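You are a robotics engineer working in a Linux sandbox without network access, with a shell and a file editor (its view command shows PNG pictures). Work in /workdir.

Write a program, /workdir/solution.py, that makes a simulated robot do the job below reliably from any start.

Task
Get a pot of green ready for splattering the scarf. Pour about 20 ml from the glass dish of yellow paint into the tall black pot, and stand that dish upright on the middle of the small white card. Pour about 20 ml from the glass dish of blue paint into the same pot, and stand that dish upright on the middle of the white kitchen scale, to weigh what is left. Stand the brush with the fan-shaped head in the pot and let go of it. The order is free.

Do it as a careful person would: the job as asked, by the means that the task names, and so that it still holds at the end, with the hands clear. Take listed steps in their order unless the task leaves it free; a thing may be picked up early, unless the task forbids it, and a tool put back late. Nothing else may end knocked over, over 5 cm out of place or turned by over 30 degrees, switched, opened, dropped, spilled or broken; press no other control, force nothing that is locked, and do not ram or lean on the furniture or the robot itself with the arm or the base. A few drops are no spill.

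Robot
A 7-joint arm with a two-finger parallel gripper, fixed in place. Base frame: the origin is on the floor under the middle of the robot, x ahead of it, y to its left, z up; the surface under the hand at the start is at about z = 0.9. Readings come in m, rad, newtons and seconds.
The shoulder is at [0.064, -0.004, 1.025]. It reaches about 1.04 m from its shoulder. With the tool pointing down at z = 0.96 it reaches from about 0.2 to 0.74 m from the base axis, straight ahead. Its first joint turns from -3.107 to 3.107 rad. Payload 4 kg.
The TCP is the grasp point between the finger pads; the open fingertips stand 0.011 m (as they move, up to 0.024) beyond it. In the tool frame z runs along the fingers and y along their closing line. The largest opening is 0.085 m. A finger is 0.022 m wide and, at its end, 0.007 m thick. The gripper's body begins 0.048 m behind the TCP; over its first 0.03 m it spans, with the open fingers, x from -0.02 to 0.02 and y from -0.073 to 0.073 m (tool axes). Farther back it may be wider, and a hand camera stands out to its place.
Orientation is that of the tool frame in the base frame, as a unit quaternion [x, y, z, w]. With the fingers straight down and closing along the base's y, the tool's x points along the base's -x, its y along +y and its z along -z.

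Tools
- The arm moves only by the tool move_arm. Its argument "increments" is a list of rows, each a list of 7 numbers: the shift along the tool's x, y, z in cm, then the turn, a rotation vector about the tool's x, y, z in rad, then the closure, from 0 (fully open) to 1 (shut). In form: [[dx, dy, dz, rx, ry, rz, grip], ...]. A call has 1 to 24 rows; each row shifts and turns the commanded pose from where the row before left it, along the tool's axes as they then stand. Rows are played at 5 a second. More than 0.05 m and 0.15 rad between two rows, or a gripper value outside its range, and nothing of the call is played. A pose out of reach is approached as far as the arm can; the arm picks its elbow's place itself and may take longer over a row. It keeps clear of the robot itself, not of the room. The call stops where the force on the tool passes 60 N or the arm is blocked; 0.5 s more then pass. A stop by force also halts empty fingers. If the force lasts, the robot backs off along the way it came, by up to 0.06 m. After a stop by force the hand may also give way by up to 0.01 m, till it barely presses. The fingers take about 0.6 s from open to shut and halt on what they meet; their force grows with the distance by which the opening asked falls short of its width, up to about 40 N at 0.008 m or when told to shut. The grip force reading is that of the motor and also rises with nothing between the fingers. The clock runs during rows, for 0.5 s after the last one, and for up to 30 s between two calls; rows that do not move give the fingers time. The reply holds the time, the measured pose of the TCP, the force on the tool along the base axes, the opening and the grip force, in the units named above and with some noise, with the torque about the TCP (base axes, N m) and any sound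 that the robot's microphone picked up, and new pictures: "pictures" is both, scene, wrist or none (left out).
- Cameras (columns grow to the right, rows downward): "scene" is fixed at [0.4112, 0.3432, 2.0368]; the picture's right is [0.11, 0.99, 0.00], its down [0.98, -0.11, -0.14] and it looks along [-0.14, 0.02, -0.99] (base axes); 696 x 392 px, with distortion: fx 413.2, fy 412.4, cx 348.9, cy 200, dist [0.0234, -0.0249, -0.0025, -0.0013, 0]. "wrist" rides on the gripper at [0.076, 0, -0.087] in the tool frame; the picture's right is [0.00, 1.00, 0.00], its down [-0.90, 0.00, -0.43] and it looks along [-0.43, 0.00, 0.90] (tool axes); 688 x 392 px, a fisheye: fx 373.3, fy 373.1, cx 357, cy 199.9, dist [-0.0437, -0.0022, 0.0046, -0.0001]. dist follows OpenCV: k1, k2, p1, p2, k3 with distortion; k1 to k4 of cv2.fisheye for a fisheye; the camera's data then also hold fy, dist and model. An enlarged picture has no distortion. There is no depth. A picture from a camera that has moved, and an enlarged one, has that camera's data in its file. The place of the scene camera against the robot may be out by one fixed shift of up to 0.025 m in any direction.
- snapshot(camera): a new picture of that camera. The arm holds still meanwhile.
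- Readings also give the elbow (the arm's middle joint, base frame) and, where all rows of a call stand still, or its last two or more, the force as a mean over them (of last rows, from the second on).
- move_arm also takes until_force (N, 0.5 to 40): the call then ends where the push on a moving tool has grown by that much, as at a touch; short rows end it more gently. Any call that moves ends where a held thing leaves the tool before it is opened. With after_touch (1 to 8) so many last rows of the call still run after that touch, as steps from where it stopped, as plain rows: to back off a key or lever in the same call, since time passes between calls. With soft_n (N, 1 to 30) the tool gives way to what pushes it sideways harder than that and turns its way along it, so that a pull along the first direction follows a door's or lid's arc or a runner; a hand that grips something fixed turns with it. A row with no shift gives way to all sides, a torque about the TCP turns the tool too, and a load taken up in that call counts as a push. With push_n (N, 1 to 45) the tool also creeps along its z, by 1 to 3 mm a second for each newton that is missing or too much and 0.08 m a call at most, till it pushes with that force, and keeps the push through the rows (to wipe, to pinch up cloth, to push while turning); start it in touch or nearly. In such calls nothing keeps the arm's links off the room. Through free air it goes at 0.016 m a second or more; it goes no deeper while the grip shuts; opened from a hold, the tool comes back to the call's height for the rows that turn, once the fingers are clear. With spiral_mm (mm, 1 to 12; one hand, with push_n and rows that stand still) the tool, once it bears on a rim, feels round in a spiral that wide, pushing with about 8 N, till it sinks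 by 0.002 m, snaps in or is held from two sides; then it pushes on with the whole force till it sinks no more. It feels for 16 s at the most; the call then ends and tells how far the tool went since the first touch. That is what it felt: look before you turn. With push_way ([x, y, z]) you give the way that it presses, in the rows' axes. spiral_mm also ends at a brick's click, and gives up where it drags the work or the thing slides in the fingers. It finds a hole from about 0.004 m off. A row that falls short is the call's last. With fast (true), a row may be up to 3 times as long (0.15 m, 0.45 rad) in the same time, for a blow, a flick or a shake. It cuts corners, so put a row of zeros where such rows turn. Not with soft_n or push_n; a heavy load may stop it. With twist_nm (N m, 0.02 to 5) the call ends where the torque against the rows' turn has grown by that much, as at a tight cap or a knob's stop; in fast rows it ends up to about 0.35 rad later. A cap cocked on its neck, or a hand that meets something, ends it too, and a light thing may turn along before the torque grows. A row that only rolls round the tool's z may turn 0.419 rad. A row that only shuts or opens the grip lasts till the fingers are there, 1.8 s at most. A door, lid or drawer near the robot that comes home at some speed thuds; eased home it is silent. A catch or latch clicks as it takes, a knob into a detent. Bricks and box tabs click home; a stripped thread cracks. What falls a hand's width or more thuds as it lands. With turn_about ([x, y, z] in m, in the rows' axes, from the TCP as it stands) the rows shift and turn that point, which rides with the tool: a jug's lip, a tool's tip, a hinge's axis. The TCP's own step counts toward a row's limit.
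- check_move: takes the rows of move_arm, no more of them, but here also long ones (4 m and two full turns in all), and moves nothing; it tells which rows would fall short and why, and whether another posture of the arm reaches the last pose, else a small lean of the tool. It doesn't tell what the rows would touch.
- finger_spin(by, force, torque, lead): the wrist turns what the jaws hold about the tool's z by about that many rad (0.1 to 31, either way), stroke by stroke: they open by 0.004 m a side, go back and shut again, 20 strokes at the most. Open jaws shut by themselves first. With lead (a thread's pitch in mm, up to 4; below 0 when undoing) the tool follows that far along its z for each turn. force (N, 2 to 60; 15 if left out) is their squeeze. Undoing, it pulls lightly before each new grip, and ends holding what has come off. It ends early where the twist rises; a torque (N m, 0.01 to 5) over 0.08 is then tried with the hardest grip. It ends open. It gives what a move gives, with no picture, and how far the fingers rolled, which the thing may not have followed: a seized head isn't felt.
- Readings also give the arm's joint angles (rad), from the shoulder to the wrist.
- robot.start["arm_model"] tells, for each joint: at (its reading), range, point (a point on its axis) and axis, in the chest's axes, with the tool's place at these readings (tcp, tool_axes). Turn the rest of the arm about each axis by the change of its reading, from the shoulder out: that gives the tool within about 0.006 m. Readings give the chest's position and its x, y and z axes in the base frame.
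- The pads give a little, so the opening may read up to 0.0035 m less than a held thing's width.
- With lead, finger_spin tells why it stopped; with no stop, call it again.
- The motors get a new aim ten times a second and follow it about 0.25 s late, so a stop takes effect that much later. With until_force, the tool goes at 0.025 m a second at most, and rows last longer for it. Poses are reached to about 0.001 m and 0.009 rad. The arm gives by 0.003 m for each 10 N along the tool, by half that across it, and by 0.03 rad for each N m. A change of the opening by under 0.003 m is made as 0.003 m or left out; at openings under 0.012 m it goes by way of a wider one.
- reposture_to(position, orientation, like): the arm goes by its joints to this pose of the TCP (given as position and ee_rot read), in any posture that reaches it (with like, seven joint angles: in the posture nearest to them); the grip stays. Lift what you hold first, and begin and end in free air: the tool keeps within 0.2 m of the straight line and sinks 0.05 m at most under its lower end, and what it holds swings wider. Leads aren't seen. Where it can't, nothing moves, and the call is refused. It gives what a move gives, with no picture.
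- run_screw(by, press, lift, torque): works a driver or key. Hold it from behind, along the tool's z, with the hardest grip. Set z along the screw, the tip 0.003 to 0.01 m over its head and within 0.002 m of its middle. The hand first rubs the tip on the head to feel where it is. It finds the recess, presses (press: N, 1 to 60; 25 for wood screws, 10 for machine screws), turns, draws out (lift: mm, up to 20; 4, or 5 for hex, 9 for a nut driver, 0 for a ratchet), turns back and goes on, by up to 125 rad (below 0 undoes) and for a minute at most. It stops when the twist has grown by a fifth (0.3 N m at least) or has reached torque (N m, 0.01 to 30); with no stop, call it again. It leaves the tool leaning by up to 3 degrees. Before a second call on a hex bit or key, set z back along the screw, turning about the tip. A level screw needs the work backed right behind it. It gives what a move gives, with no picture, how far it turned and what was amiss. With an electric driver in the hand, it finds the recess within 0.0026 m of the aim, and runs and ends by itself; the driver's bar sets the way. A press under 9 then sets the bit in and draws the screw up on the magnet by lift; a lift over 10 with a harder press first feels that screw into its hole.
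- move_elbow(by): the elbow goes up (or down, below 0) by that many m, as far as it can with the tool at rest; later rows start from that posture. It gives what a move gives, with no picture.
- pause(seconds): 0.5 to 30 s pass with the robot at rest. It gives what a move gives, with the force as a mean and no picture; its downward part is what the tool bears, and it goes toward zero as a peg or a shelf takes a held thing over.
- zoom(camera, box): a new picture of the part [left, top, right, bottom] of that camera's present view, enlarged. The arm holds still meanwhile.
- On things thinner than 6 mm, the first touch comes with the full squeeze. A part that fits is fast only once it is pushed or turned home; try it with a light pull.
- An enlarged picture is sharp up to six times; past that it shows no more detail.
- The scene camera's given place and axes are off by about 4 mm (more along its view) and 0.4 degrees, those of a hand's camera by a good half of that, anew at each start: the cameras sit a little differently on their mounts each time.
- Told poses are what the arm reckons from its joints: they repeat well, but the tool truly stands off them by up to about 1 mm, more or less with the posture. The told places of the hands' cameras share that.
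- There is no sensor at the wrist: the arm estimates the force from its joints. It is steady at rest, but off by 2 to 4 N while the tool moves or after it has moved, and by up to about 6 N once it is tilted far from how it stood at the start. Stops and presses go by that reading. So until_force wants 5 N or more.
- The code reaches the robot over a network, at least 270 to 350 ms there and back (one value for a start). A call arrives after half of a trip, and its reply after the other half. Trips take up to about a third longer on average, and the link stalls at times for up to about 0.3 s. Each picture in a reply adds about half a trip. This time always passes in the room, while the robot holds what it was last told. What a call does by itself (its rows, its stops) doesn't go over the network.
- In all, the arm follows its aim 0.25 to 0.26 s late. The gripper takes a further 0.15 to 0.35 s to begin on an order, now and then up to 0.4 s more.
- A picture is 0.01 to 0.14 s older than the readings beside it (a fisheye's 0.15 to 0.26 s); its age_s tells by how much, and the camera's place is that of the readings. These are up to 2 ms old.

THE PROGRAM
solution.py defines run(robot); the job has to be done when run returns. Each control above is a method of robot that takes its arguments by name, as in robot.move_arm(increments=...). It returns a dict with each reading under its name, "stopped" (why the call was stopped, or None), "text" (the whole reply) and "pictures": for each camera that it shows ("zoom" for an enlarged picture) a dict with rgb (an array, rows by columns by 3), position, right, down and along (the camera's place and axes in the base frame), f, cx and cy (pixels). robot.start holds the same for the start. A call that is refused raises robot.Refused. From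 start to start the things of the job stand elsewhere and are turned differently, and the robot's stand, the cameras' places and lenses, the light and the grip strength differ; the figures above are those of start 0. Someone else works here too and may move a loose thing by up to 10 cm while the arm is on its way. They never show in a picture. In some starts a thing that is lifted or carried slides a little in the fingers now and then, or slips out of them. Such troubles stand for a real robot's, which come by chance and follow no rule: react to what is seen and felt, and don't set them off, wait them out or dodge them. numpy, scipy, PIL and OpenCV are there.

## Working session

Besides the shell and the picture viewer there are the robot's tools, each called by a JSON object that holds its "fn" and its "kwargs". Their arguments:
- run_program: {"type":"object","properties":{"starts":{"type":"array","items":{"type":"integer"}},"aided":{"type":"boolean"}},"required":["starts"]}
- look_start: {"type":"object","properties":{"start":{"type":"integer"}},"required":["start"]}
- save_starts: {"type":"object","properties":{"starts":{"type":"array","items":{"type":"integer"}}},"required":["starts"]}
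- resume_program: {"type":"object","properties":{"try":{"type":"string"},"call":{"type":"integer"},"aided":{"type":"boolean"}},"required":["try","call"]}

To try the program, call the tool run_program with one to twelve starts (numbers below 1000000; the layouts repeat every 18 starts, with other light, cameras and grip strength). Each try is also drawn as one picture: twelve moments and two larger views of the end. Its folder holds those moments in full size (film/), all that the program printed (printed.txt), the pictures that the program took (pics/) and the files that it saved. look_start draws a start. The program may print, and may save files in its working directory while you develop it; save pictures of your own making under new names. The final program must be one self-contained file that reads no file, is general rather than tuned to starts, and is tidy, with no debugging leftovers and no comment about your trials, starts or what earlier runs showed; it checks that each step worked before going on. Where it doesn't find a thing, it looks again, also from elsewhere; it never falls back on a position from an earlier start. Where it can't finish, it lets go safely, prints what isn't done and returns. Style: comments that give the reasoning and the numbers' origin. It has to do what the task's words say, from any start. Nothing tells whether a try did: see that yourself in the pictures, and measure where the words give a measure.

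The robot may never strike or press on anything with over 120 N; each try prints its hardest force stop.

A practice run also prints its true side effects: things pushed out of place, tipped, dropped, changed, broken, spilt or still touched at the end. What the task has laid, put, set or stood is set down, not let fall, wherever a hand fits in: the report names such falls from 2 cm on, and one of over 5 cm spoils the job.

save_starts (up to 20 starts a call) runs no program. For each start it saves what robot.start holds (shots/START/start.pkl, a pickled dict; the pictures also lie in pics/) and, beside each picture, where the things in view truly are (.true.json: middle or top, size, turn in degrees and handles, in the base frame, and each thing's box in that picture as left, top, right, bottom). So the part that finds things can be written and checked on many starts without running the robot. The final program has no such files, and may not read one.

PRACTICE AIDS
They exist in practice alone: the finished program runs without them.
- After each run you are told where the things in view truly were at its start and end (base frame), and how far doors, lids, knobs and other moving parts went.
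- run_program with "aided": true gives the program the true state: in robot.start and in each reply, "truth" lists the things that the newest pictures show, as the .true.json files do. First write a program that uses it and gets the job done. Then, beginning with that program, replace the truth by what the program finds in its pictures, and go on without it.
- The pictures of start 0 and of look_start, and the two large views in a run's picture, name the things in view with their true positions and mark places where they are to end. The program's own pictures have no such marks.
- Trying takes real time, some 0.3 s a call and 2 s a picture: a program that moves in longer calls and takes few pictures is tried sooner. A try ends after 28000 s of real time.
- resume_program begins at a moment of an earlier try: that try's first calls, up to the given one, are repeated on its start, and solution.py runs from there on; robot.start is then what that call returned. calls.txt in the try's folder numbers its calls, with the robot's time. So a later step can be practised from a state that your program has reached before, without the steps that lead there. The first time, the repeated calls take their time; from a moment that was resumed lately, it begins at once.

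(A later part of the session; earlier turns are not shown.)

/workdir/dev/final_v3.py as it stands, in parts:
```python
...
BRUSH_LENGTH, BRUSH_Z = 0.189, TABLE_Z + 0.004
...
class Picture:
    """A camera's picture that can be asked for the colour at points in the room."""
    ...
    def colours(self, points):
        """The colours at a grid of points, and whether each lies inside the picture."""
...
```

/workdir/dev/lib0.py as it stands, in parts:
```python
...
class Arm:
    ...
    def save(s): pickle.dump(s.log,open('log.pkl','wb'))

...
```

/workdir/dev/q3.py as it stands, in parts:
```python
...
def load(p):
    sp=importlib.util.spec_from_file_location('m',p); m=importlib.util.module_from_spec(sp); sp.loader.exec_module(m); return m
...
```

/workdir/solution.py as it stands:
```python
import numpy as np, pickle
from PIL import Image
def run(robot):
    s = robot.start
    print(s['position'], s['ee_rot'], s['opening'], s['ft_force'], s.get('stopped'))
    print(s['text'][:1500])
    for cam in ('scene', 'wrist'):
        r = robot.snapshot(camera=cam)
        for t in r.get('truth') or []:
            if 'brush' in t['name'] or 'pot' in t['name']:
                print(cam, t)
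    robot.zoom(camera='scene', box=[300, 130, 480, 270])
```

{"fn": "resume_program", "kwargs": {"try": "037_start502", "call": 124, "aided": true}}

```text
start 502: the program ran to its end; ended at 274 s after 3 calls; force stops 0; side effects: fan brush is still touched; brush pot is still touched; picture: runs/038_start502/film.png
truly, at the start (base frame, m): yellow paint dish middle [0.543, 0.309, 0.918], turned 15.0 degrees; brush pot middle [0.421, 0.445, 0.962], turned -53.0 degrees; blank gift card middle [0.586, 0.09, 0.9], turned -2.0 degrees; blue paint dish middle [0.346, 0.54, 0.918], turned 148.0 degrees; kitchen scale pan top [0.161, 0.614, 0.918], turned -45.0 degrees; fan brush middle [0.294, 0.369, 0.904], turned -61.0 degrees; kitchen scale tare button middle [0.126, 0.501, 0.919], slid to -0.0 (shut 0.0, open 0.002); kitchen scale middle [0.148, 0.601, 0.909], turned -45.0 degrees
truly, at the end (base frame, m): yellow paint dish middle [0.588, 0.092, 0.919], turned -6.0 degrees; brush pot middle [0.422, 0.44, 0.962], turned -55.0 degrees; blank gift card middle [0.586, 0.09, 0.9], turned -2.0 degrees; blue paint dish middle [0.162, 0.616, 0.936], turned -137.0 degrees; kitchen scale pan top [0.161, 0.614, 0.918], turned -45.0 degrees; fan brush middle [0.403, 0.495, 1.022], turned 112.0 degrees; kitchen scale tare button middle [0.126, 0.501, 0.919], slid to -0.0 (shut 0.0, open 0.002); kitchen scale middle [0.148, 0.601, 0.909], turned -45.0 degrees; black paint dish middle [0.379, 0.84, 0.918], turned 75.0 degrees
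truly, parts that move: kitchen scale tare button slides from 0 (shut) to 2 (open) mm: -0 at the start, -0 to -0 on the way, -0 at the end
[0.4272, 0.4337, 1.039] [0.583, -0.399, -0.583, -0.399] 0.006 [2.8, 3.1, 0.4] stopped in row 3: the force on the tool changed by as much as was asked; the commanded pose now lies on the row's line, as far along as the tool got
clock: 272.3
position: [0.4272, 0.4337, 1.039]
ee_rot: [0.583, -0.399, -0.583, -0.399]
ft_force: [2.8, 3.1, 0.4]
moment: [0.0, -0.16, 0.75]
opening: 0.006
gripper_force: 37.2
joint angles: [0.314, 0.869, 0.037, 1.665, -1.522, 1.641, -0.604]
elbow: [0.3669, 0.0941, 1.2961]
joints allow a turn about the tool's z of: [2.443, -3.665]
chest position: [-0.0001, 0.0001, 1.0248]
chest axes: [[1.0, 0.0, 0.0], [0.0, 1.0, 0.0], [0.0, 0.0, 1.0]]
stopped in row 3: the force on the tool changed by as much as was asked; the commanded pose now lies on the row's line, as far along as the tool got
scene {'name': 'brush pot', 'centre': [0.422, 0.44, 0.962], 'size': [0.08, 0.08, 0.125], 'yaw': -55.0, 'tilt': 0, 'foot_top_z': [0.9, 1.025]}
scene {'name': 'fan brush', 'centre': [0.403, 0.495, 1.022], 'size': [0.189, 0.037, 0.008], 'yaw': 112.0, 'tilt': 161, 'foot_top_z': [0.987, 1.057]}
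wrist {'name': 'brush pot', 'centre': [0.422, 0.44, 0.962], 'size': [0.08, 0.08, 0.125], 'yaw': -55.0, 'tilt': 0, 'foot_top_z': [0.9, 1.025]}
wrist {'name': 'fan brush', 'centre': [0.403, 0.495, 1.022], 'size': [0.189, 0.037, 0.008], 'yaw': 112.0, 'tilt': 161, 'foot_top_z': [0.987, 1.057]}
```

```bash
cd /workdir; cp dev/final_v3.py solution.py; ls runs/038_start502 runs/038_start502/pics runs/038_start502/film; cat runs/038_start502/printed.txt | head -5
```

```text
runs/038_start502:
calls.txt
film
film.png
pics
printed.txt
solution.py

runs/038_start502/film:
00_0s.png
01_22s.png
02_45s.png
03_67s.png
04_85s.png
05_106s.png
06_121s.png
07_149s.png
08_176s.png
09_212s.png
10_255s.png
11_274s.png

runs/038_start502/pics:
156_scene.json
156_scene.png
157_wrist.json
157_wrist.png
158_zoom.json
158_zoom.png
[0.4272, 0.4337, 1.039] [0.583, -0.399, -0.583, -0.399] 0.006 [2.8, 3.1, 0.4] stopped in row 3: the force on the tool changed by as much as was asked; the commanded pose now lies on the row's line, as far along as the tool got
clock: 272.3
position: [0.4272, 0.4337, 1.039]
ee_rot: [0.583, -0.399, -0.583, -0.399]
ft_force: [2.8, 3.1, 0.4]
```

View /workdir/runs/038_start502/film.png

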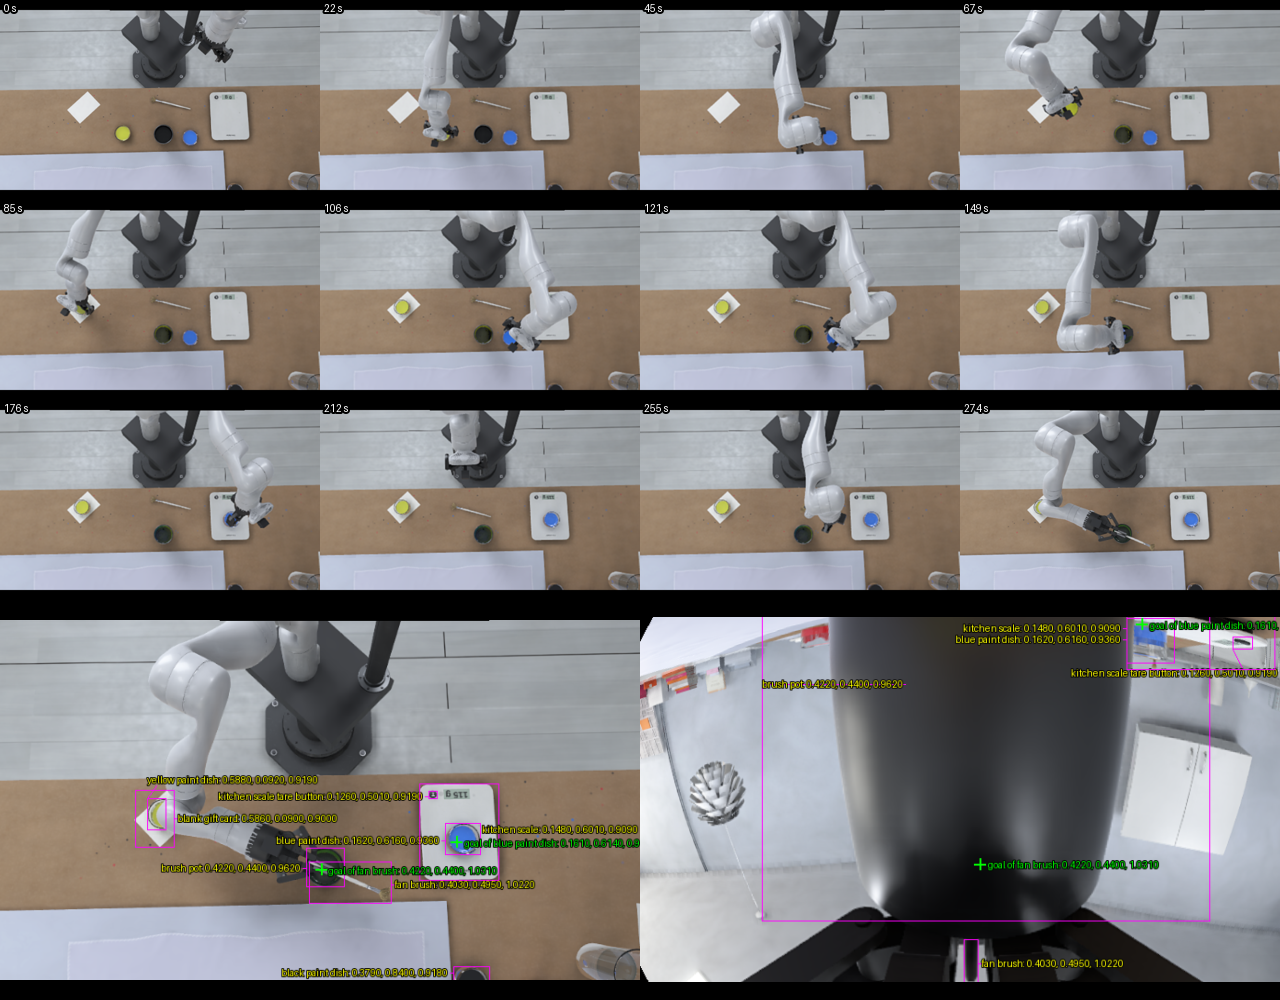

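```bash
cd /workdir; cat > solution.py <<'E'
import numpy as np, pickle
from scipy.spatial.transform import Rotation
def run(robot):
    s = robot.start
    print(s['position'], s['ee_rot'], s['opening'], s['ft_force'], s.get('stopped'))
    print(Rotation.from_quat(s['ee_rot']).as_matrix().round(3))
    for cam in ('scene', 'wrist'):
        r = robot.snapshot(camera=cam)
        for t in r.get('truth') or []:
            if 'brush' in t['name'] or 'pot' in t['name']:
                print(cam, t)
E
```

```text
(no output)
```

{"fn": "resume_program", "kwargs": {"try": "037_start502", "call": 120, "aided": true}}

```text
start 502: the program ran to its end; ended at 262 s after 2 calls; force stops 0; side effects: fan brush is still touched; picture: runs/039_start502/film.png
truly, at the start (base frame, m): yellow paint dish middle [0.543, 0.309, 0.918], turned 15.0 degrees; brush pot middle [0.421, 0.445, 0.962], turned -53.0 degrees; blank gift card middle [0.586, 0.09, 0.9], turned -2.0 degrees; blue paint dish middle [0.346, 0.54, 0.918], turned 148.0 degrees; kitchen scale pan top [0.161, 0.614, 0.918], turned -45.0 degrees; fan brush middle [0.294, 0.369, 0.904], turned -61.0 degrees; kitchen scale tare button middle [0.126, 0.501, 0.919], slid to -0.0 (shut 0.0, open 0.002); kitchen scale middle [0.148, 0.601, 0.909], turned -45.0 degrees
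truly, at the end (base frame, m): brush pot middle [0.421, 0.445, 0.962], turned -53.0 degrees; blank gift card middle [0.586, 0.09, 0.9], turned -2.0 degrees; blue paint dish middle [0.162, 0.616, 0.936], turned -137.0 degrees; kitchen scale pan top [0.161, 0.614, 0.918], turned -45.0 degrees; fan brush middle [0.408, 0.483, 1.141], turned 106.0 degrees; kitchen scale tare button middle [0.126, 0.501, 0.919], slid to -0.0 (shut 0.0, open 0.002); kitchen scale middle [0.148, 0.601, 0.909], turned -45.0 degrees
truly, parts that move: kitchen scale tare button slides from 0 (shut) to 2 (open) mm: -0 at the start, -0 to -0 on the way, -0 at the end
[0.4168, 0.4593, 1.1896] [-0.583, 0.398, 0.584, 0.401] 0.0065 [2.3, 2.8, 0.7] None
[[ 0.001 -0.932 -0.362]
 [ 0.004 -0.362  0.932]
 [-1.    -0.003  0.004]]
scene {'name': 'brush pot', 'centre': [0.421, 0.445, 0.962], 'size': [0.08, 0.08, 0.125], 'yaw': -53.0, 'tilt': 0, 'foot_top_z': [0.9, 1.025]}
scene {'name': 'fan brush', 'centre': [0.408, 0.483, 1.141], 'size': [0.189, 0.037, 0.008], 'yaw': 107.0, 'tilt': 93, 'foot_top_z': [1.046, 1.236]}
wrist {'name': 'brush pot', 'centre': [0.421, 0.445, 0.962], 'size': [0.08, 0.08, 0.125], 'yaw': -53.0, 'tilt': 0, 'foot_top_z': [0.9, 1.025]}
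wrist {'name': 'fan brush', 'centre': [0.408, 0.483, 1.141], 'size': [0.189, 0.037, 0.008], 'yaw': 107.0, 'tilt': 93, 'foot_top_z': [1.047, 1.236]}
```

{"fn": "resume_program", "kwargs": {"try": "037_start502", "call": 117, "aided": true}}

```text
start 502: the program ran to its end; ended at 252 s after 2 calls; force stops 0; side effects: fan brush is still touched; picture: runs/040_start502/film.png
truly, at the start (base frame, m): yellow paint dish middle [0.543, 0.309, 0.918], turned 15.0 degrees; brush pot middle [0.421, 0.445, 0.962], turned -53.0 degrees; blank gift card middle [0.586, 0.09, 0.9], turned -2.0 degrees; blue paint dish middle [0.346, 0.54, 0.918], turned 148.0 degrees; kitchen scale pan top [0.161, 0.614, 0.918], turned -45.0 degrees; fan brush middle [0.294, 0.369, 0.904], turned -61.0 degrees; kitchen scale tare button middle [0.126, 0.501, 0.919], slid to -0.0 (shut 0.0, open 0.002); kitchen scale middle [0.148, 0.601, 0.909], turned -45.0 degrees
truly, at the end (base frame, m): yellow paint dish middle [0.588, 0.092, 0.919], turned -6.0 degrees; brush pot middle [0.421, 0.445, 0.962], turned -53.0 degrees; blank gift card middle [0.586, 0.09, 0.9], turned -2.0 degrees; blue paint dish middle [0.162, 0.616, 0.936], turned -137.0 degrees; kitchen scale pan top [0.161, 0.614, 0.918], turned -45.0 degrees; fan brush middle [0.31, 0.431, 1.104], turned -8.0 degrees; kitchen scale tare button middle [0.126, 0.501, 0.919], slid to -0.0 (shut 0.0, open 0.002); kitchen scale middle [0.148, 0.601, 0.909], turned -45.0 degrees
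truly, parts that move: kitchen scale tare button slides from 0 (shut) to 2 (open) mm: -0 at the start, -0 to -0 on the way, -0 at the end
[0.2595, 0.4382, 1.1256] [0.997, -0.071, 0.037, 0.003] 0.0065 [1.6, 0.4, 2.1] None
[[ 0.987 -0.142  0.073]
 [-0.141 -0.99  -0.011]
 [ 0.074  0.001 -0.997]]
scene {'name': 'brush pot', 'centre': [0.421, 0.445, 0.962], 'size': [0.08, 0.08, 0.125], 'yaw': -53.0, 'tilt': 0, 'foot_top_z': [0.9, 1.025]}
scene {'name': 'fan brush', 'centre': [0.309, 0.431, 1.104], 'size': [0.189, 0.037, 0.008], 'yaw': -8.0, 'tilt': 1, 'foot_top_z': [1.098, 1.11]}
wrist {'name': 'brush pot', 'centre': [0.421, 0.445, 0.962], 'size': [0.08, 0.08, 0.125], 'yaw': -53.0, 'tilt': 0, 'foot_top_z': [0.9, 1.025]}
wrist {'name': 'fan brush', 'centre': [0.31, 0.431, 1.104], 'size': [0.189, 0.037, 0.008], 'yaw': -8.0, 'tilt': 1, 'foot_top_z': [1.098, 1.11]}
```

{"fn": "resume_program", "kwargs": {"try": "037_start502", "call": 112, "aided": true}}

```text
start 502: the program ran to its end; ended at 241 s after 2 calls; force stops 0; side effects: fan brush is still touched; picture: runs/041_start502/film.png
truly, at the start (base frame, m): yellow paint dish middle [0.543, 0.309, 0.918], turned 15.0 degrees; brush pot middle [0.421, 0.445, 0.962], turned -53.0 degrees; blank gift card middle [0.586, 0.09, 0.9], turned -2.0 degrees; blue paint dish middle [0.346, 0.54, 0.918], turned 148.0 degrees; kitchen scale pan top [0.161, 0.614, 0.918], turned -45.0 degrees; fan brush middle [0.294, 0.369, 0.904], turned -61.0 degrees; kitchen scale tare button middle [0.126, 0.501, 0.919], slid to -0.0 (shut 0.0, open 0.002); kitchen scale middle [0.148, 0.601, 0.909], turned -45.0 degrees
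truly, at the end (base frame, m): yellow paint dish middle [0.588, 0.092, 0.919], turned -6.0 degrees; brush pot middle [0.421, 0.445, 0.962], turned -53.0 degrees; blank gift card middle [0.586, 0.09, 0.9], turned -2.0 degrees; blue paint dish middle [0.162, 0.616, 0.936], turned -137.0 degrees; kitchen scale pan top [0.161, 0.614, 0.918], turned -45.0 degrees; fan brush middle [0.384, 0.329, 1.055], turned -61.0 degrees; kitchen scale tare button middle [0.126, 0.501, 0.919], slid to -0.0 (shut 0.0, open 0.002); kitchen scale middle [0.148, 0.601, 0.909], turned -45.0 degrees
truly, parts that move: kitchen scale tare button slides from 0 (shut) to 2 (open) mm: -0 at the start, -0 to -0 on the way, -0 at the end
[0.3637, 0.3658, 1.0899] [0.856, -0.507, -0.091, -0.052] 0.0065 [0.3, -0.8, 0.5] None
[[ 0.47  -0.877 -0.103]
 [-0.858 -0.481  0.181]
 [-0.208  0.003 -0.978]]
scene {'name': 'brush pot', 'centre': [0.421, 0.445, 0.962], 'size': [0.08, 0.08, 0.125], 'yaw': -53.0, 'tilt': 0, 'foot_top_z': [0.9, 1.025]}
scene {'name': 'fan brush', 'centre': [0.384, 0.329, 1.055], 'size': [0.189, 0.037, 0.008], 'yaw': -61.0, 'tilt': 15, 'foot_top_z': [1.027, 1.083]}
wrist {'name': 'brush pot', 'centre': [0.421, 0.445, 0.962], 'size': [0.08, 0.08, 0.125], 'yaw': -53.0, 'tilt': 0, 'foot_top_z': [0.9, 1.025]}
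wrist {'name': 'fan brush', 'centre': [0.384, 0.329, 1.055], 'size': [0.189, 0.037, 0.008], 'yaw': -61.0, 'tilt': 15, 'foot_top_z': [1.027, 1.083]}
```

```bash
cd /workdir; cat > solution.py <<'E'
import numpy as np, pickle
from scipy.spatial.transform import Rotation
def run(robot):
    s = robot.start
    print(s['position'], s['ee_rot'], s['opening'], s['ft_force'], s.get('stopped'))
    for cam in ('wrist',):
        r = robot.snapshot(camera=cam)
        for t in r.get('truth') or []:
            if 'brush' in t['name'] or 'pot' in t['name']:
                print(cam, t)
    robot.zoom(camera='wrist', box=[257, 0, 457, 300])
E
```

```text
(no output)
```

{"fn": "resume_program", "kwargs": {"try": "037_start502", "call": 111, "aided": true}}

```text
start 502: the program ran to its end; ended at 235 s after 2 calls; force stops 0; side effects: fan brush is still touched; picture: runs/042_start502/film.png
truly, at the start (base frame, m): yellow paint dish middle [0.543, 0.309, 0.918], turned 15.0 degrees; brush pot middle [0.421, 0.445, 0.962], turned -53.0 degrees; blank gift card middle [0.586, 0.09, 0.9], turned -2.0 degrees; blue paint dish middle [0.346, 0.54, 0.918], turned 148.0 degrees; kitchen scale pan top [0.161, 0.614, 0.918], turned -45.0 degrees; fan brush middle [0.294, 0.369, 0.904], turned -61.0 degrees; kitchen scale tare button middle [0.126, 0.501, 0.919], slid to -0.0 (shut 0.0, open 0.002); kitchen scale middle [0.148, 0.601, 0.909], turned -45.0 degrees
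truly, at the end (base frame, m): yellow paint dish middle [0.588, 0.092, 0.919], turned -6.0 degrees; brush pot middle [0.421, 0.445, 0.962], turned -53.0 degrees; blank gift card middle [0.586, 0.09, 0.9], turned -2.0 degrees; blue paint dish middle [0.162, 0.616, 0.936], turned -137.0 degrees; kitchen scale pan top [0.161, 0.614, 0.918], turned -45.0 degrees; fan brush middle [0.384, 0.328, 0.904], turned -61.0 degrees; kitchen scale tare button middle [0.126, 0.501, 0.919], slid to -0.0 (shut 0.0, open 0.002); kitchen scale middle [0.148, 0.601, 0.909], turned -45.0 degrees
truly, parts that move: kitchen scale tare button slides from 0 (shut) to 2 (open) mm: -0 at the start, -0 to -0 on the way, -0 at the end
[0.3628, 0.3666, 0.927] [0.856, -0.506, -0.09, -0.054] 0.0065 [0.2, 0.4, -0.9] None
wrist {'name': 'brush pot', 'centre': [0.421, 0.445, 0.962], 'size': [0.08, 0.08, 0.125], 'yaw': -53.0, 'tilt': 0, 'foot_top_z': [0.9, 1.025]}
wrist {'name': 'fan brush', 'centre': [0.384, 0.328, 0.904], 'size': [0.189, 0.037, 0.008], 'yaw': -62.0, 'tilt': 1, 'foot_top_z': [0.899, 0.909]}
```

{"fn": "resume_program", "kwargs": {"try": "037_start502", "call": 112, "aided": true}}

```text
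start 502: the program ran to its end; ended at 239 s after 2 calls; force stops 0; side effects: none; picture: runs/043_start502/film.png
truly, at the start (base frame, m): yellow paint dish middle [0.543, 0.309, 0.918], turned 15.0 degrees; brush pot middle [0.421, 0.445, 0.962], turned -53.0 degrees; blank gift card middle [0.586, 0.09, 0.9], turned -2.0 degrees; blue paint dish middle [0.346, 0.54, 0.918], turned 148.0 degrees; kitchen scale pan top [0.161, 0.614, 0.918], turned -45.0 degrees; fan brush middle [0.294, 0.369, 0.904], turned -61.0 degrees; kitchen scale tare button middle [0.126, 0.501, 0.919], slid to -0.0 (shut 0.0, open 0.002); kitchen scale middle [0.148, 0.601, 0.909], turned -45.0 degrees
truly, at the end (base frame, m): yellow paint dish middle [0.588, 0.092, 0.919], turned -6.0 degrees; brush pot middle [0.421, 0.445, 0.962], turned -53.0 degrees; blank gift card middle [0.586, 0.09, 0.9], turned -2.0 degrees; blue paint dish middle [0.162, 0.616, 0.936], turned -137.0 degrees; kitchen scale pan top [0.161, 0.614, 0.918], turned -45.0 degrees; fan brush middle [0.375, 0.344, 0.904], turned -62.0 degrees; kitchen scale tare button middle [0.126, 0.501, 0.919], slid to -0.0 (shut 0.0, open 0.002); kitchen scale middle [0.148, 0.601, 0.909], turned -45.0 degrees
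truly, parts that move: kitchen scale tare button slides from 0 (shut) to 2 (open) mm: -0 at the start, -0 to -0 on the way, -0 at the end
[0.3634, 0.3661, 1.0299] [0.856, -0.506, -0.089, -0.055] 0.0 [-0.1, 0.5, 2.0] stopped in row 13: the held thing left the tool; the commanded pose is now the measured one
wrist {'name': 'brush pot', 'centre': [0.421, 0.445, 0.962], 'size': [0.08, 0.08, 0.125], 'yaw': -53.0, 'tilt': 0, 'foot_top_z': [0.9, 1.025]}
wrist {'name': 'fan brush', 'centre': [0.375, 0.344, 0.904], 'size': [0.189, 0.037, 0.008], 'yaw': -62.0, 'tilt': 1, 'foot_top_z': [0.899, 0.909]}
```

```bash
cd /workdir; cp dev/final_v3.py solution.py; ls runs/04[0-2]_start502/pics runs/039_start502/pics; python3 - <<'E'
from PIL import Image
import glob
fs=[glob.glob('runs/042_start502/pics/*wrist.png')[0],glob.glob('runs/041_start502/pics/*wrist.png')[0],glob.glob('runs/040_start502/pics/*wrist.png')[0],glob.glob('runs/039_start502/pics/*wrist.png')[0]]
M=Image.new('RGB',(688*2,392*2))
for i,f in enumerate(fs): M.paste(Image.open(f),(688*(i%2),392*(i//2)))
M.save('m.png')
E
```

```text
runs/039_start502/pics:
151_scene.json
151_scene.png
152_wrist.json
152_wrist.png

runs/040_start502/pics:
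147_scene.json
147_scene.png
148_wrist.json
148_wrist.png

runs/041_start502/pics:
142_scene.json
142_scene.png
143_wrist.json
143_wrist.png

runs/042_start502/pics:
140_wrist.json
140_wrist.png
141_zoom.json
141_zoom.png
```

View /workdir/m.png

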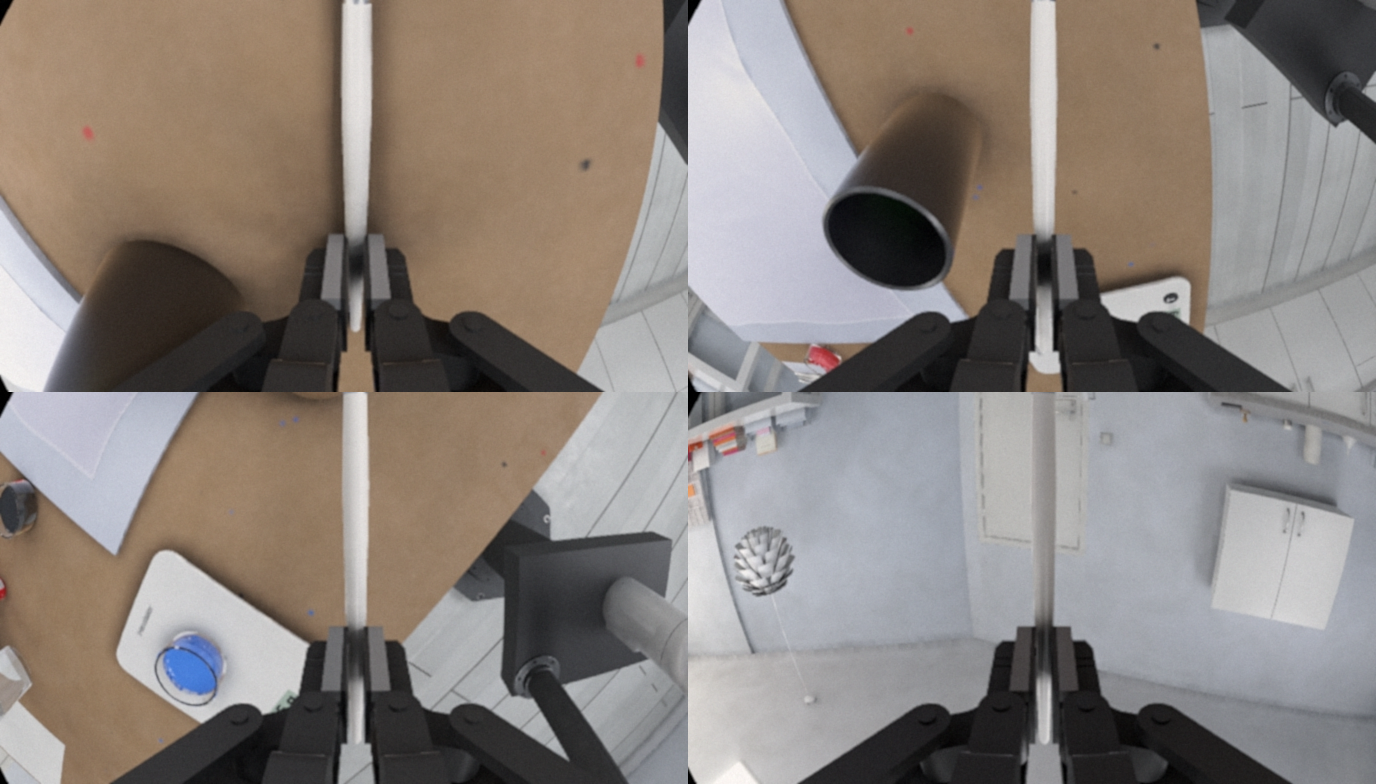

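```bash
cd /workdir; cat dev/q19.py dev/q18.py; cat dev/lib0.py | head -60; ls runs/*/log.pkl | wc -l; cat runs/042_start502/pics/140_wrist.json; cat runs/042_start502/pics/141_zoom.json; cat dev/c_gauge.py
```

```text
import sys,glob,pickle,numpy as np
sys.dont_write_bytecode=True
from scipy.spatial.transform import Rotation
shown=False
for f in sorted(glob.glob('/workdir/runs/*/log.pkl')):
    try: log=pickle.load(open(f,'rb'))
    except Exception as e: continue
    if not isinstance(log,list) or not isinstance(log[0],dict) or 'rep' not in log[0]: continue
    if not log[0]['rep'].get('truth'): continue
    rd=log[0]['rep']; out=[]; lastT=None; held=False
    for i,e in enumerate(log):
        r=e['rep']
        if e['name'] in ('move_arm','pause','reposture_to'): rd=r
        A=Rotation.from_quat(rd['ee_rot']).as_matrix(); tcp=np.array(rd['position']); lean=np.degrees(np.arctan2(A[2,0],-A[2,2]))
        h=0.002<rd['opening']<0.012
        if h and not held and lastT is not None:
            x=(np.array(lastT['centre'])-tcp)@A*1000; out.append('| grasp lean %3.0f open %.1f (%3.0f %3.0f)'%(lean,rd['opening']*1000,x[0],x[2]))
        held=h
        T=[t for t in r.get('truth') or [] if t['name']=='fan brush']
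        if not T or e['name'] not in('zoom','snapshot'): continue
        lastT=T[0]
        if h:
            if not shown: print(T[0]); shown=True
            x=(np.array(T[0]['centre'])-tcp)@A*1000; out.append('lean %3.0f (%3.0f %3.0f %3.0f) t%s o%.1f'%(lean,*x,T[0].get('tilt'),rd['opening']*1000))
    if out: print(f.split('/')[-2].ljust(14),*out)
from PIL import Image, ImageDraw
import json,glob,sys,numpy as np
ds=sorted(sum((glob.glob('/workdir/runs/'+a+'_start*') for a in sys.argv[1:]),[]))
A=[];B=[]
for d in ds:
    fs=sorted(glob.glob(d+'/pics/*wrist.png'))
    for i,f in enumerate(fs):
        if json.load(open(f[:-4]+'.json'))['along'][2]>0:
            A.append((d[-3:],fs[i-1],f))
W=Image.new('RGB',(1800,800*-(-len(A)//15)))
for k,(s,f,g) in enumerate(A):
    for j,(h,box) in enumerate(((f,(297,0,417,392)),(g,(177,0,537,392)))):
        im=Image.open(h).convert('RGB').crop(box).resize((120,392),Image.LANCZOS); ImageDraw.Draw(im).text((2,4),s,fill=(255,0,0)); W.paste(im,(120*(k%15),800*(k//15)+396*j))
W.save('/workdir/m2.png')
import numpy as np, cv2, pickle, time
from scipy.spatial.transform import Rotation as Rot

def unit(v):
    v=np.asarray(v,float); return v/np.linalg.norm(v)

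def tool_axes(yaw, lean=0.0):
    """camera side (tool x) towards yaw; lean>0: fingers point towards the camera side"""
    x=np.array([np.cos(yaw),np.sin(yaw),0.]); z=np.array([0,0,-1.]); y=np.cross(z,x)
    return np.column_stack([x,y,z])@Rot.from_rotvec([0,lean,0]).as_matrix()

class Arm:
    def __init__(s,robot):
        s.r=robot; s.last=robot.start; s.grip=0.0; s.truth={}; s.note(robot.start); s.log=[]
    def note(s,rep):
        s.last=rep
        for t in rep.get('truth') or []:
            s.truth[t['name']]=t
        return rep
    @property
    def p(s): return np.array(s.last['position'])
    @property
    def R(s): return Rot.from_quat(s.last['ee_rot']).as_matrix()
    def play(s,poses,**kw):
        p,R=s.p,s.R; rows=[]
        for q,Q in poses:
            rows.append([*(R.T@(q-p)*100),*Rot.from_matrix(R.T@Q).as_rotvec(),s.grip]); p,R=q,Q
        for i in range(0,len(rows),24):
            rep=s.note(s.r.move_arm(increments=[[float(v) for v in r] for r in rows[i:i+24]],pictures='none',**kw))
            if rep['stopped']:
                print('stopped',rep['stopped']); break
        return rep
    def go(s,p,R=None,v=0.2,w=0.6,pivot=(0,0,0),**kw):
        R0=s.R; R=R0 if R is None else R; pv=np.array(pivot,float)
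        a=s.p+R0@pv; b=np.asarray(p,float)
        rv=Rot.from_matrix(R0.T@R).as_rotvec()
        n=int(np.ceil(max(np.linalg.norm(b-a)/v,np.linalg.norm(rv)/w,0.3)*5*np.pi/2))
        poses=[]
        for k in range(1,n+1):
            u=(1-np.cos(np.pi*k/n))/2; Q=R0@Rot.from_rotvec(rv*u).as_matrix()
            poses.append((a+(b-a)*u-Q@pv,Q))
        return s.play(poses,**kw)
    def hand(s,g):
        s.grip=g
        return s.note(s.r.move_arm(increments=[[0,0,0,0,0,0,g]]*2,pictures='none'))
    def snap(s,cam,tag,box=None):
        rep=s.r.snapshot(camera=cam) if box is None else s.r.zoom(camera=cam,box=[int(b) for b in box])
        for t in rep.get('truth') or []: s.truth[t['name']]=t
        pic=list(rep['pictures'].values())[0]
        s.log.append(dict(tag=tag,pic=pic,p=s.p,R=s.R,truth=rep.get('truth'),opening=s.last['opening'],clock=rep.get('clock')))
        return pic
    def say(s,tag):
        l=s.last; print(tag,l['clock'],l['position'],l['ee_rot'],'F',l['ft_force'],'op',l['opening'],l['gripper_force'],'q',l['joint angles'])
    def save(s): pickle.dump(s.log,open('log.pkl','wb'))

def project(pic,P):
    P=np.atleast_2d(P)-pic['position']
    x,y,z=P@pic['right'],P@pic['down'],P@pic['along']
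    a,b=x/z,y/z; r2=a*a+b*b; d=pic.get('dist')
    if d is not None and pic.get('model')=='fisheye':
71
{"position": [0.4082, 0.2861, 0.9961], "right": [-0.8761, -0.482, -0.0031], "down": [-0.3843, 0.6946, 0.6082], "along": [-0.2911, 0.534, -0.7938], "f": 373.3, "cx": 357.0, "cy": 199.9, "fy": 373.1, "dist": [-0.0437, -0.0022, 0.0046, -0.0001], "model": "fisheye", "age_s": 0.168}{"position": [0.4082, 0.2861, 0.9961], "right": [-0.8761, -0.4821, -0.0031], "down": [-0.3843, 0.6946, 0.6082], "along": [-0.2911, 0.534, -0.7938], "f": 758.2, "cx": 343.9, "cy": 472.8, "age_s": 0.172}# ---------------------------------------------------------- gauging a dish

class Rim:
    """A dish's rim: its middle, and its pitch (above 0: the side towards `yaw` hangs low)."""

    def __init__(self, centre, yaw, pitch=0.0):
        self.centre, self.yaw, self.pitch = np.asarray(centre, float), yaw, pitch
        self.left = heading(yaw + np.pi / 2)
        self.ahead = heading(yaw) * np.cos(pitch) - UP * np.sin(pitch)
        self.axis = np.cross(self.ahead, self.left)

    def spokes(self, angles):
        return np.outer(np.cos(angles), self.ahead) + np.outer(np.sin(angles), self.left)


def fit_rim(picture, guess, free_pitch=False):
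    """Fit the dark ring on the rim; its known radius gives the distance too.

    Returns how many of 120 spokes bear the fit out, and the rim.
    """
    angles = np.linspace(0, 2 * np.pi, 120, endpoint=False)
    step = 0.0001

    def ring_response(rim, radii):
        points = rim.centre + rim.spokes(angles)[:, None] * radii[None, :, None]
        rgb, inside = picture.colours(points)
        light = ndimage.gaussian_filter1d(np.log(rgb.max(-1) + 15), 3, axis=1)
        flanks = np.minimum(np.roll(light, 13, 1), np.roll(light, -13, 1))   # ring: 1.6 mm wide
        return points, np.clip(flanks - light, 0, 0.6) * inside

    # First the circle, shifted and scaled, that gathers the most of the ring.
    rim = guess
    for grain in (0.0009, 0.0003):
        radii = RING_RADIUS + np.arange(-25 * grain, 25 * grain, step)
        _, response = ring_response(rim, radii)
        response = ndimage.gaussian_filter1d(response, 0.6 * grain / step, axis=1)
        grid = np.arange(-10, 11) * grain
        shifts = np.stack(np.meshgrid(grid, grid, grid / 2), axis=-1).reshape(-1, 3)
        circles = RING_RADIUS + shifts @ [np.cos(angles), np.sin(angles), np.ones_like(angles)]
        cells = np.clip(np.rint((circles - radii[0]) / step).astype(int), 0, len(radii) - 1)
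        dx, dy, dr = shifts[response[np.arange(len(angles)), cells].sum(1).argmax()]
        apparent = rim.centre + dx * rim.ahead + dy * rim.left
        rim = Rim(picture.eye + (apparent - picture.eye) * RING_RADIUS / (RING_RADIUS + dr),
                  rim.yaw, rim.pitch)
    # Then the pose that puts the ring's point on each spoke at the ring's radius.
    for _ in range(3):
        points, response = ring_response(rim, RING_RADIUS + np.arange(-28, 29) * step)
        weights = response[:, 13:-13] ** 2
        clear = weights.max(1) > 0.2 ** 2
        if clear.sum() < 30:
            return 0, guess
        found = np.einsum("ij,ijk->ik", weights[clear], points[clear, 13:-13])
        rays = found / weights[clear].sum(1, keepdims=True) - picture.eye

        def posed(x):
            return Rim(x[:3], guess.yaw, x[3] if free_pitch else guess.pitch)

        def misses(x):
            pose = posed(x)
            depth = (pose.centre - picture.eye) @ pose.axis / (rays @ pose.axis)
            hits = picture.eye + rays * depth[:, None]
            return np.linalg.norm(hits - pose.centre, axis=1) - RING_RADIUS

        fit = least_squares(misses, [*rim.centre, rim.pitch], loss="cauchy", f_scale=0.00015,
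                            x_scale=[1, 1, 1, 30])
        rim = posed(fit.x)
    return int(np.sum(np.abs(fit.fun) < 0.0004)), rim


def seat_of(rim, picture):
    """Where a dish sits in the hand, by the two things that the ring gives sharply:
    the angle at which the camera sees its side next to the hand, and its distance.
    """
    x, _, z = (rim.centre - RING_RADIUS * rim.ahead - picture.eye) @ picture.axes
    return np.array([np.arctan2(x, z), np.linalg.norm(rim.centre - picture.eye)])


def paint_depth(picture, rim, colour):
    """How far the paint lies below the middle of the rim, read off the far wall.

    Paint that has wetted the wall stays there as a streaky film with half the
    colour at most, so the level is where the colour comes to its full strength.
    """
    wall = rim.centre + BORE_RADIUS * rim.spokes(np.radians(np.arange(120, 241, 1.0)))
    depths = np.arange(0.004, 0.034, 0.0001)
    down = (wall[:, 2, None] - rim.centre[2] + depths) / rim.axis[2]
    rgb, inside = picture.colours(wall[:, None] - down[..., None] * rim.axis)
    paint = np.percentile(paint_index(rgb, colour) * inside, 35, axis=0)
    if paint.max() < 0.75:
        return None           # too little is left to cover the floor
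    # The yellow's edge shows 0.8 mm higher than the blue's at the same weight of paint.
    return float(depths[np.argmax(paint > 0.68 * paint.max())]) + 0.0008 * (colour == "yellow")


def tilt_for(depth):
    """The tilt at which a dish runs down so far that, upright again, its paint lies at `depth`.

    What stays is the wedge under a level plane.  The paint is thick, so its flow
    stops with that plane still 1.9 mm over the lip (calibrated by weight).
    """
    tilts = np.radians(np.arange(5.0, 76.0))
    from_lip = np.linspace(0, 2 * BORE_RADIUS, 121)
    widths = np.sqrt(np.abs(from_lip * (2 * BORE_RADIUS - from_lip)))
    heights = np.maximum(BORE_DEPTH + 0.0019 - np.outer(np.tan(tilts), from_lip), 0)
    return float(np.interp(depth, BORE_DEPTH - np.average(heights, axis=1, weights=widths), tilts))
```

```bash
cd /workdir; cat > dev/q20.py <<'E'
"""collect held-brush wrist pictures with truth"""
import sys,glob,pickle,json,numpy as np
from PIL import Image
from scipy.spatial.transform import Rotation
out=[]
for f in sorted(glob.glob('/workdir/runs/*/log.pkl')):
    try: log=pickle.load(open(f,'rb'))
    except Exception as e: continue
    if not isinstance(log,list) or not isinstance(log[0],dict) or 'rep' not in log[0]: continue
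    if not log[0]['rep'].get('truth'): continue
    rd=log[0]['rep']; held=False; lastT=None
    for i,e in enumerate(log):
        r=e['rep']
        if e['name'] in ('move_arm','pause','reposture_to'): rd=r
        A=Rotation.from_quat(rd['ee_rot']).as_matrix(); tcp=np.array(rd['position']); lean=np.arctan2(A[2,0],-A[2,2])
        h=0.002<rd['opening']<0.012
        if h and not held and lastT is not None:
            g=dict(lean=lean,centre=(np.array(lastT['centre'])-tcp)@A)
        held=h
        T=[t for t in r.get('truth') or [] if t['name']=='fan brush']
        if not T or e['name'] not in('zoom','snapshot'): continue
        lastT=T[0]
        if h and 'wrist' in r['pictures']:
            out.append(dict(run=f.split('/')[-2],pic=r['pictures']['wrist'],rd={k:rd[k] for k in('position','ee_rot','elbow','opening')},g=g,T=T[0],lean=lean,centre=(np.array(T[0]['centre'])-tcp)@A,start=log[0]['rep']))
def extra(run,pos,q,centre,tilt):
    f=glob.glob('/workdir/runs/%s/pics/*wrist.png'%run)[0]
    d=json.load(open(f[:-4]+'.json')); d['rgb']=np.array(Image.open(f).convert('RGB'))
    A=Rotation.from_quat(q).as_matrix()
    out.append(dict(run=run,pic=d,rd=dict(position=pos,ee_rot=q,elbow=[0,0,0],opening=0.0065),g=dict(lean=np.radians(-12),centre=np.array([.047,0,.013])),T=dict(tilt=tilt),lean=np.arctan2(A[2,0],-A[2,2]),centre=(np.array(centre)-pos)@A,start=None))
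extra('042_start502',[0.3628, 0.3666, 0.927],[0.856, -0.506, -0.09, -0.054],[0.384, 0.328, 0.904],1)
extra('041_start502',[0.3637, 0.3658, 1.0899],[0.856, -0.507, -0.091, -0.052],[0.384, 0.329, 1.055],15)
extra('040_start502',[0.2595, 0.4382, 1.1256],[0.997, -0.071, 0.037, 0.003],[0.31, 0.431, 1.104],1)
extra('039_start502',[0.4168, 0.4593, 1.1896],[-0.583, 0.398, 0.584, 0.401],[0.408, 0.483, 1.141],93)
pickle.dump(out,open('/workdir/dev/q20.pkl','wb'))
for o in out: print(o['run'],'grasp %.0f'%np.degrees(o['g']['lean']),(o['g']['centre']*1000).round(),'lean %.0f'%np.degrees(o['lean']),(o['centre']*1000).round(),o['T']['tilt'])
E
python3 dev/q20.py
```

```text
006_start0 grasp 12 [64. -5. 37.] lean 20 [64.  0. 37.] 8
006_start0 grasp 12 [64. -5. 37.] lean -66 [65. -0. 35.] 77
007_start1 grasp 12 [60.  1. 36.] lean 20 [60. -0. 36.] 7
007_start1 grasp 12 [60.  1. 36.] lean -66 [59. -0. 36.] 78
007_start2 grasp -12 [48. -1. 13.] lean 20 [49.  1. 12.] 32
007_start2 grasp -12 [48. -1. 13.] lean -91 [48. -1. 11.] 77
007_start3 grasp 12 [63.  1. 37.] lean 20 [65.  0. 38.] 7
007_start3 grasp 12 [63.  1. 37.] lean -66 [66.  0. 35.] 77
007_start4 grasp 12 [61.  1. 36.] lean 20 [65. -0. 38.] 6
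008_start2 grasp -12 [48. -0. 13.] lean 20 [49.  1. 12.] 32
008_start2 grasp -12 [48. -0. 13.] lean -90 [48. -0. 11.] 76
008_start4 grasp 12 [62.  1. 37.] lean 20 [64.  0. 38.] 7
008_start4 grasp 12 [62.  1. 37.] lean -66 [66.  0. 36.] 77
008_start5 grasp 12 [60.  3. 36.] lean 20 [61. -0. 37.] 8
008_start5 grasp 12 [60.  3. 36.] lean -66 [61.  0. 35.] 77
008_start6 grasp 12 [60.  0. 36.] lean 20 [61. -1. 36.] 7
008_start6 grasp 12 [60.  0. 36.] lean -67 [61. -0. 34.] 78
008_start7 grasp 12 [57. -0. 36.] lean 20 [58.  0. 36.] 7
008_start7 grasp 12 [57. -0. 36.] lean -66 [67.  0. 39.] 80
008_start8 grasp 12 [59.  1. 36.] lean 20 [60.  0. 36.] 8
008_start8 grasp 12 [59.  1. 36.] lean -66 [60.  0. 35.] 77
009_start10 grasp 12 [62.  1. 36.] lean 20 [65. -1. 38.] 7
009_start10 grasp 12 [62.  1. 36.] lean -65 [63.  0. 38.] 78
009_start10 grasp 12 [62.  1. 36.] lean -66 [63. -1. 37.] 77
009_start10 grasp 12 [62.  1. 36.] lean -66 [63. -1. 37.] 77
009_start11 grasp 12 [58. -1. 36.] lean 20 [58.  1. 37.] 7
009_start11 grasp 12 [58. -1. 36.] lean -66 [59.  0. 36.] 79
009_start11 grasp 12 [58. -1. 36.] lean -66 [59.  0. 35.] 77
009_start11 grasp 12 [58. -1. 36.] lean -66 [59.  0. 35.] 77
009_start12 grasp -0 [60.  1. 21.] lean 19 [60. -0. 21.] 19
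009_start12 grasp -0 [60.  1. 21.] lean -78 [60.  0. 21.] 78
009_start12 grasp -0 [60.  1. 21.] lean -79 [60.  0. 19.] 77
009_start12 grasp -0 [60.  1. 21.] lean -79 [60.  0. 19.] 77
009_start9 grasp 12 [59.  2. 37.] lean 20 [59. -0. 37.] 8
009_start9 grasp 12 [59.  2. 37.] lean -66 [59. -2. 36.] 79
009_start9 grasp 12 [59.  2. 37.] lean -66 [59. -1. 35.] 78
009_start9 grasp 12 [59.  2. 37.] lean -66 [59. -1. 35.] 78
012_start13 grasp 12 [62.  1. 36.] lean 20 [68.  1. 38.] 6
012_start13 grasp 12 [62.  1. 36.] lean -66 [74. -0. 40.] 80
012_start14 grasp 12 [58.  2. 34.] lean 20 [60. -0. 33.] 8
012_start14 grasp 12 [58.  2. 34.] lean -67 [59. -0. 33.] 77
012_start15 grasp 12 [61.  1. 36.] lean 20 [59.  0. 36.] 8
012_start15 grasp 12 [61.  1. 36.] lean -66 [58.  1. 35.] 77
012_start16 grasp 12 [58. -2. 35.] lean 20 [61. -2. 35.] 8
012_start16 grasp 12 [58. -2. 35.] lean -66 [59.  0. 36.] 77
012_start17 grasp -12 [60.  3. 10.] lean 20 [60. -0. 10.] 31
012_start17 grasp -12 [60.  3. 10.] lean -90 [64. -0.  9.] 77
034_start398 grasp -12 [64. -0. 10.] lean 20 [64. -0. 10.] 31
034_start398 grasp -12 [64. -0. 10.] lean -90 [64.  0.  8.] 77
034_start438 grasp 12 [58. -1. 35.] lean 20 [60. -0. 36.] 7
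034_start438 grasp 12 [58. -1. 35.] lean -66 [65. -0. 37.] 79
036_start200 grasp -12 [48.  3. 13.] lean 20 [46.  1. 14.] 31
036_start200 grasp -12 [48.  3. 13.] lean -90 [52.  0. 11.] 77
036_start202 grasp 12 [62.  0. 37.] lean 20 [61.  1. 38.] 7
036_start202 grasp 12 [62.  0. 37.] lean -66 [63.  1. 36.] 78
036_start209 grasp 12 [59.  2. 35.] lean 20 [58.  1. 35.] 8
036_start209 grasp 12 [59.  2. 35.] lean -66 [62.  0. 37.] 79
036_start322 grasp 12 [63.  1. 37.] lean 20 [64. -1. 37.] 8
036_start322 grasp 12 [63.  1. 37.] lean -66 [67.  1. 37.] 78
036_start398 grasp -12 [63. -0.  9.] lean 20 [71. -0.  9.] 30
036_start398 grasp -12 [63. -0.  9.] lean -90 [75. -0.  6.] 78
036_start438 grasp 12 [58. -1. 36.] lean 20 [62. -0. 37.] 7
036_start438 grasp 12 [58. -1. 36.] lean -66 [65.  0. 37.] 78
042_start502 grasp -12 [47.  0. 13.] lean -12 [48.  0. 13.] 1
041_start502 grasp -12 [47.  0. 13.] lean -12 [48. -0. 25.] 15
040_start502 grasp -12 [47.  0. 13.] lean 4 [49. -0. 25.] 1
039_start502 grasp -12 [47.  0. 13.] lean -90 [49. -0. 25.] 93
```

```bash
cd /workdir; cat > dev/q21.py <<'E'
import sys,pickle,numpy as np
sys.dont_write_bytecode=True
exec(open('/workdir/dev/final_v3.py').read())
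D=pickle.load(open('/workdir/dev/q20.pkl','rb'))
from PIL import Image
ims=[]
for o in D:
    if not (o['lean']>-0.5): continue
    pic=Picture(o['pic'],o['rd'],True)
    # brush direction in the tool frame from the truth's tilt
    a=o['g']['lean']+(np.radians(15) if o['run'][:3] in('041','040','039') else 0)
    d=np.array([np.cos(a),0,np.sin(a)])
    s=np.arange(0.0,0.16,0.001); y=np.arange(-0.010,0.0101,0.0001)
    c=o['centre']*[1,0,1]
    P=c+(s-BRUSH_LENGTH/2)[:,None,None]*d+y[None,:,None]*np.array([0,1,0])
    rgb,ins=pic.colours(pic.tcp+P@pic.axes.T)
    b=ndimage.gaussian_filter(np.log(rgb[...,2]+8),(2,1.5))
    g=np.gradient(b,axis=1)
    w=(y[g.argmin(1)]-y[g.argmax(1)])*1000
    w[~ins.all(1)]=np.nan
    print(o['run'].ljust(13),np.round(w[50:150:8],1))
    ims.append((rgb*ins[...,None])[::-1].repeat(3,0)[:,::2])
Image.fromarray(np.vstack([np.hstack(ims[:18]),np.hstack(ims[18:36]+[ims[0]*0]*(36-len(ims)))]).astype(np.uint8)).save('/workdir/m.png')
E
python3 dev/q21.py
```

```text
006_start0    [ 7.4  7.6  7.9  8.2  8.5  8.9  8.9  8.5 -1.9  nan  nan  nan  nan]
007_start1    [ 7.2  7.2  7.5  8.1  8.3  9.   9.2  9.1  6.4 -1.6  nan  nan  nan]
007_start2    [-4.7  6.9  7.1  7.5  7.5  8.   8.4  8.4  8.   7.4 -2.   nan  nan]
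007_start3    [ 7.2  7.6  7.7  8.2  8.8  8.7  8.9  5.8 -1.3  nan  nan  nan  nan]
007_start4    [ 7.3  7.4  7.5  8.3  8.5  8.6  8.8  6.7 -1.4  nan  nan  nan  nan]
008_start2    [-8.4  7.2  7.2  7.7  7.6  8.   8.3  8.4  8.1  7.3 -2.   nan  nan]
008_start4    [ 7.3  7.4  7.5  8.3  8.6  8.7  8.8  6.7 -1.6  nan  nan  nan  nan]
008_start5    [ 6.9  7.2  7.4  7.5  8.2  8.6  8.9  8.8 -1.1 -1.2  nan  nan  nan]
008_start6    [6.9 6.9 7.  7.8 7.7 8.2 8.6 8.3 7.6 nan nan nan nan]
008_start7    [4.3 7.3 7.6 7.6 8.3 8.8 8.7 8.8 8.2 7.8 nan nan nan]
008_start8    [ 4.6  4.6  7.4  7.8  8.2  8.3  8.5  8.9  7.8 -1.1  nan  nan  nan]
009_start10   [ 6.5  7.3  7.3  7.8  7.9  8.3  8.6  8.4 -1.2  nan  nan  nan  nan]
009_start11   [ 4.6  7.5  7.5  8.   8.5  9.1  9.2  9.3  6.5 -1.2  nan  nan  nan]
009_start12   [6.8 7.2 7.5 7.7 8.1 8.5 8.7 8.3 7.8 nan nan nan nan]
009_start9    [ 4.2  7.3  7.4  7.9  7.9  8.3  8.7  8.6 -1.1 -1.   nan  nan  nan]
012_start13   [ 7.   7.1  7.7  8.1  8.5  8.5  8.5 -1.2 -1.4  nan  nan  nan  nan]
012_start14   [ 4.3  7.4  7.4  8.   8.4  8.4  8.8  8.7 -1.2  nan  nan  nan  nan]
012_start15   [ 6.8  7.2  7.4  7.5  8.2  8.7  8.7  8.7  8.1 -1.9  nan  nan  nan]
012_start16   [ 4.7  7.4  7.5  8.   8.4  8.5  9.1  9.1 -0.9  nan  nan  nan  nan]
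012_start17   [-0.9  6.9  6.9  7.2  7.4  7.8  8.2  8.3  6.5  nan  nan  nan  nan]
034_start398  [ 7.   7.4  7.6  8.   8.2  8.6  8.6  8.3 -0.8  nan  nan  nan  nan]
034_start438  [6.9 6.9 7.1 7.8 7.9 8.1 8.9 8.6 8.2 7.7 nan nan nan]
036_start200  [-4.9 -8.6  5.9  7.6  7.7  7.8  8.2  8.6  8.3  8.   7.2  nan  nan]
036_start202  [ 4.7  7.4  7.6  8.   8.3  8.6  8.9  8.3 -1.3  nan  nan  nan  nan]
036_start209  [ 7.1  7.2  7.7  7.8  8.3  8.6  8.8  8.9  6.5 -1.4  nan  nan  nan]
036_start322  [ 7.   7.4  7.4  8.   8.5  8.5  8.7  6.5 -1.1  nan  nan  nan  nan]
036_start398  [7.3 7.5 7.7 8.1 8.6 8.6 8.5 5.4 nan nan nan nan nan]
036_start438  [7.  6.9 7.2 7.9 7.9 8.1 8.9 8.5 8.1 7.7 nan nan nan]
042_start502  [-8.9  6.8  7.5  7.8  7.8  8.   8.3  8.1  7.9  7.6  7.3  nan  nan]
041_start502  [-8.6  6.1  7.4  7.4  7.9  8.   8.2  8.3  7.9  7.7  7.3  nan  nan]
040_start502  [-8.7  3.5  7.5  7.3  7.8  8.   8.2  8.3  8.   7.6  7.4  nan  nan]
```

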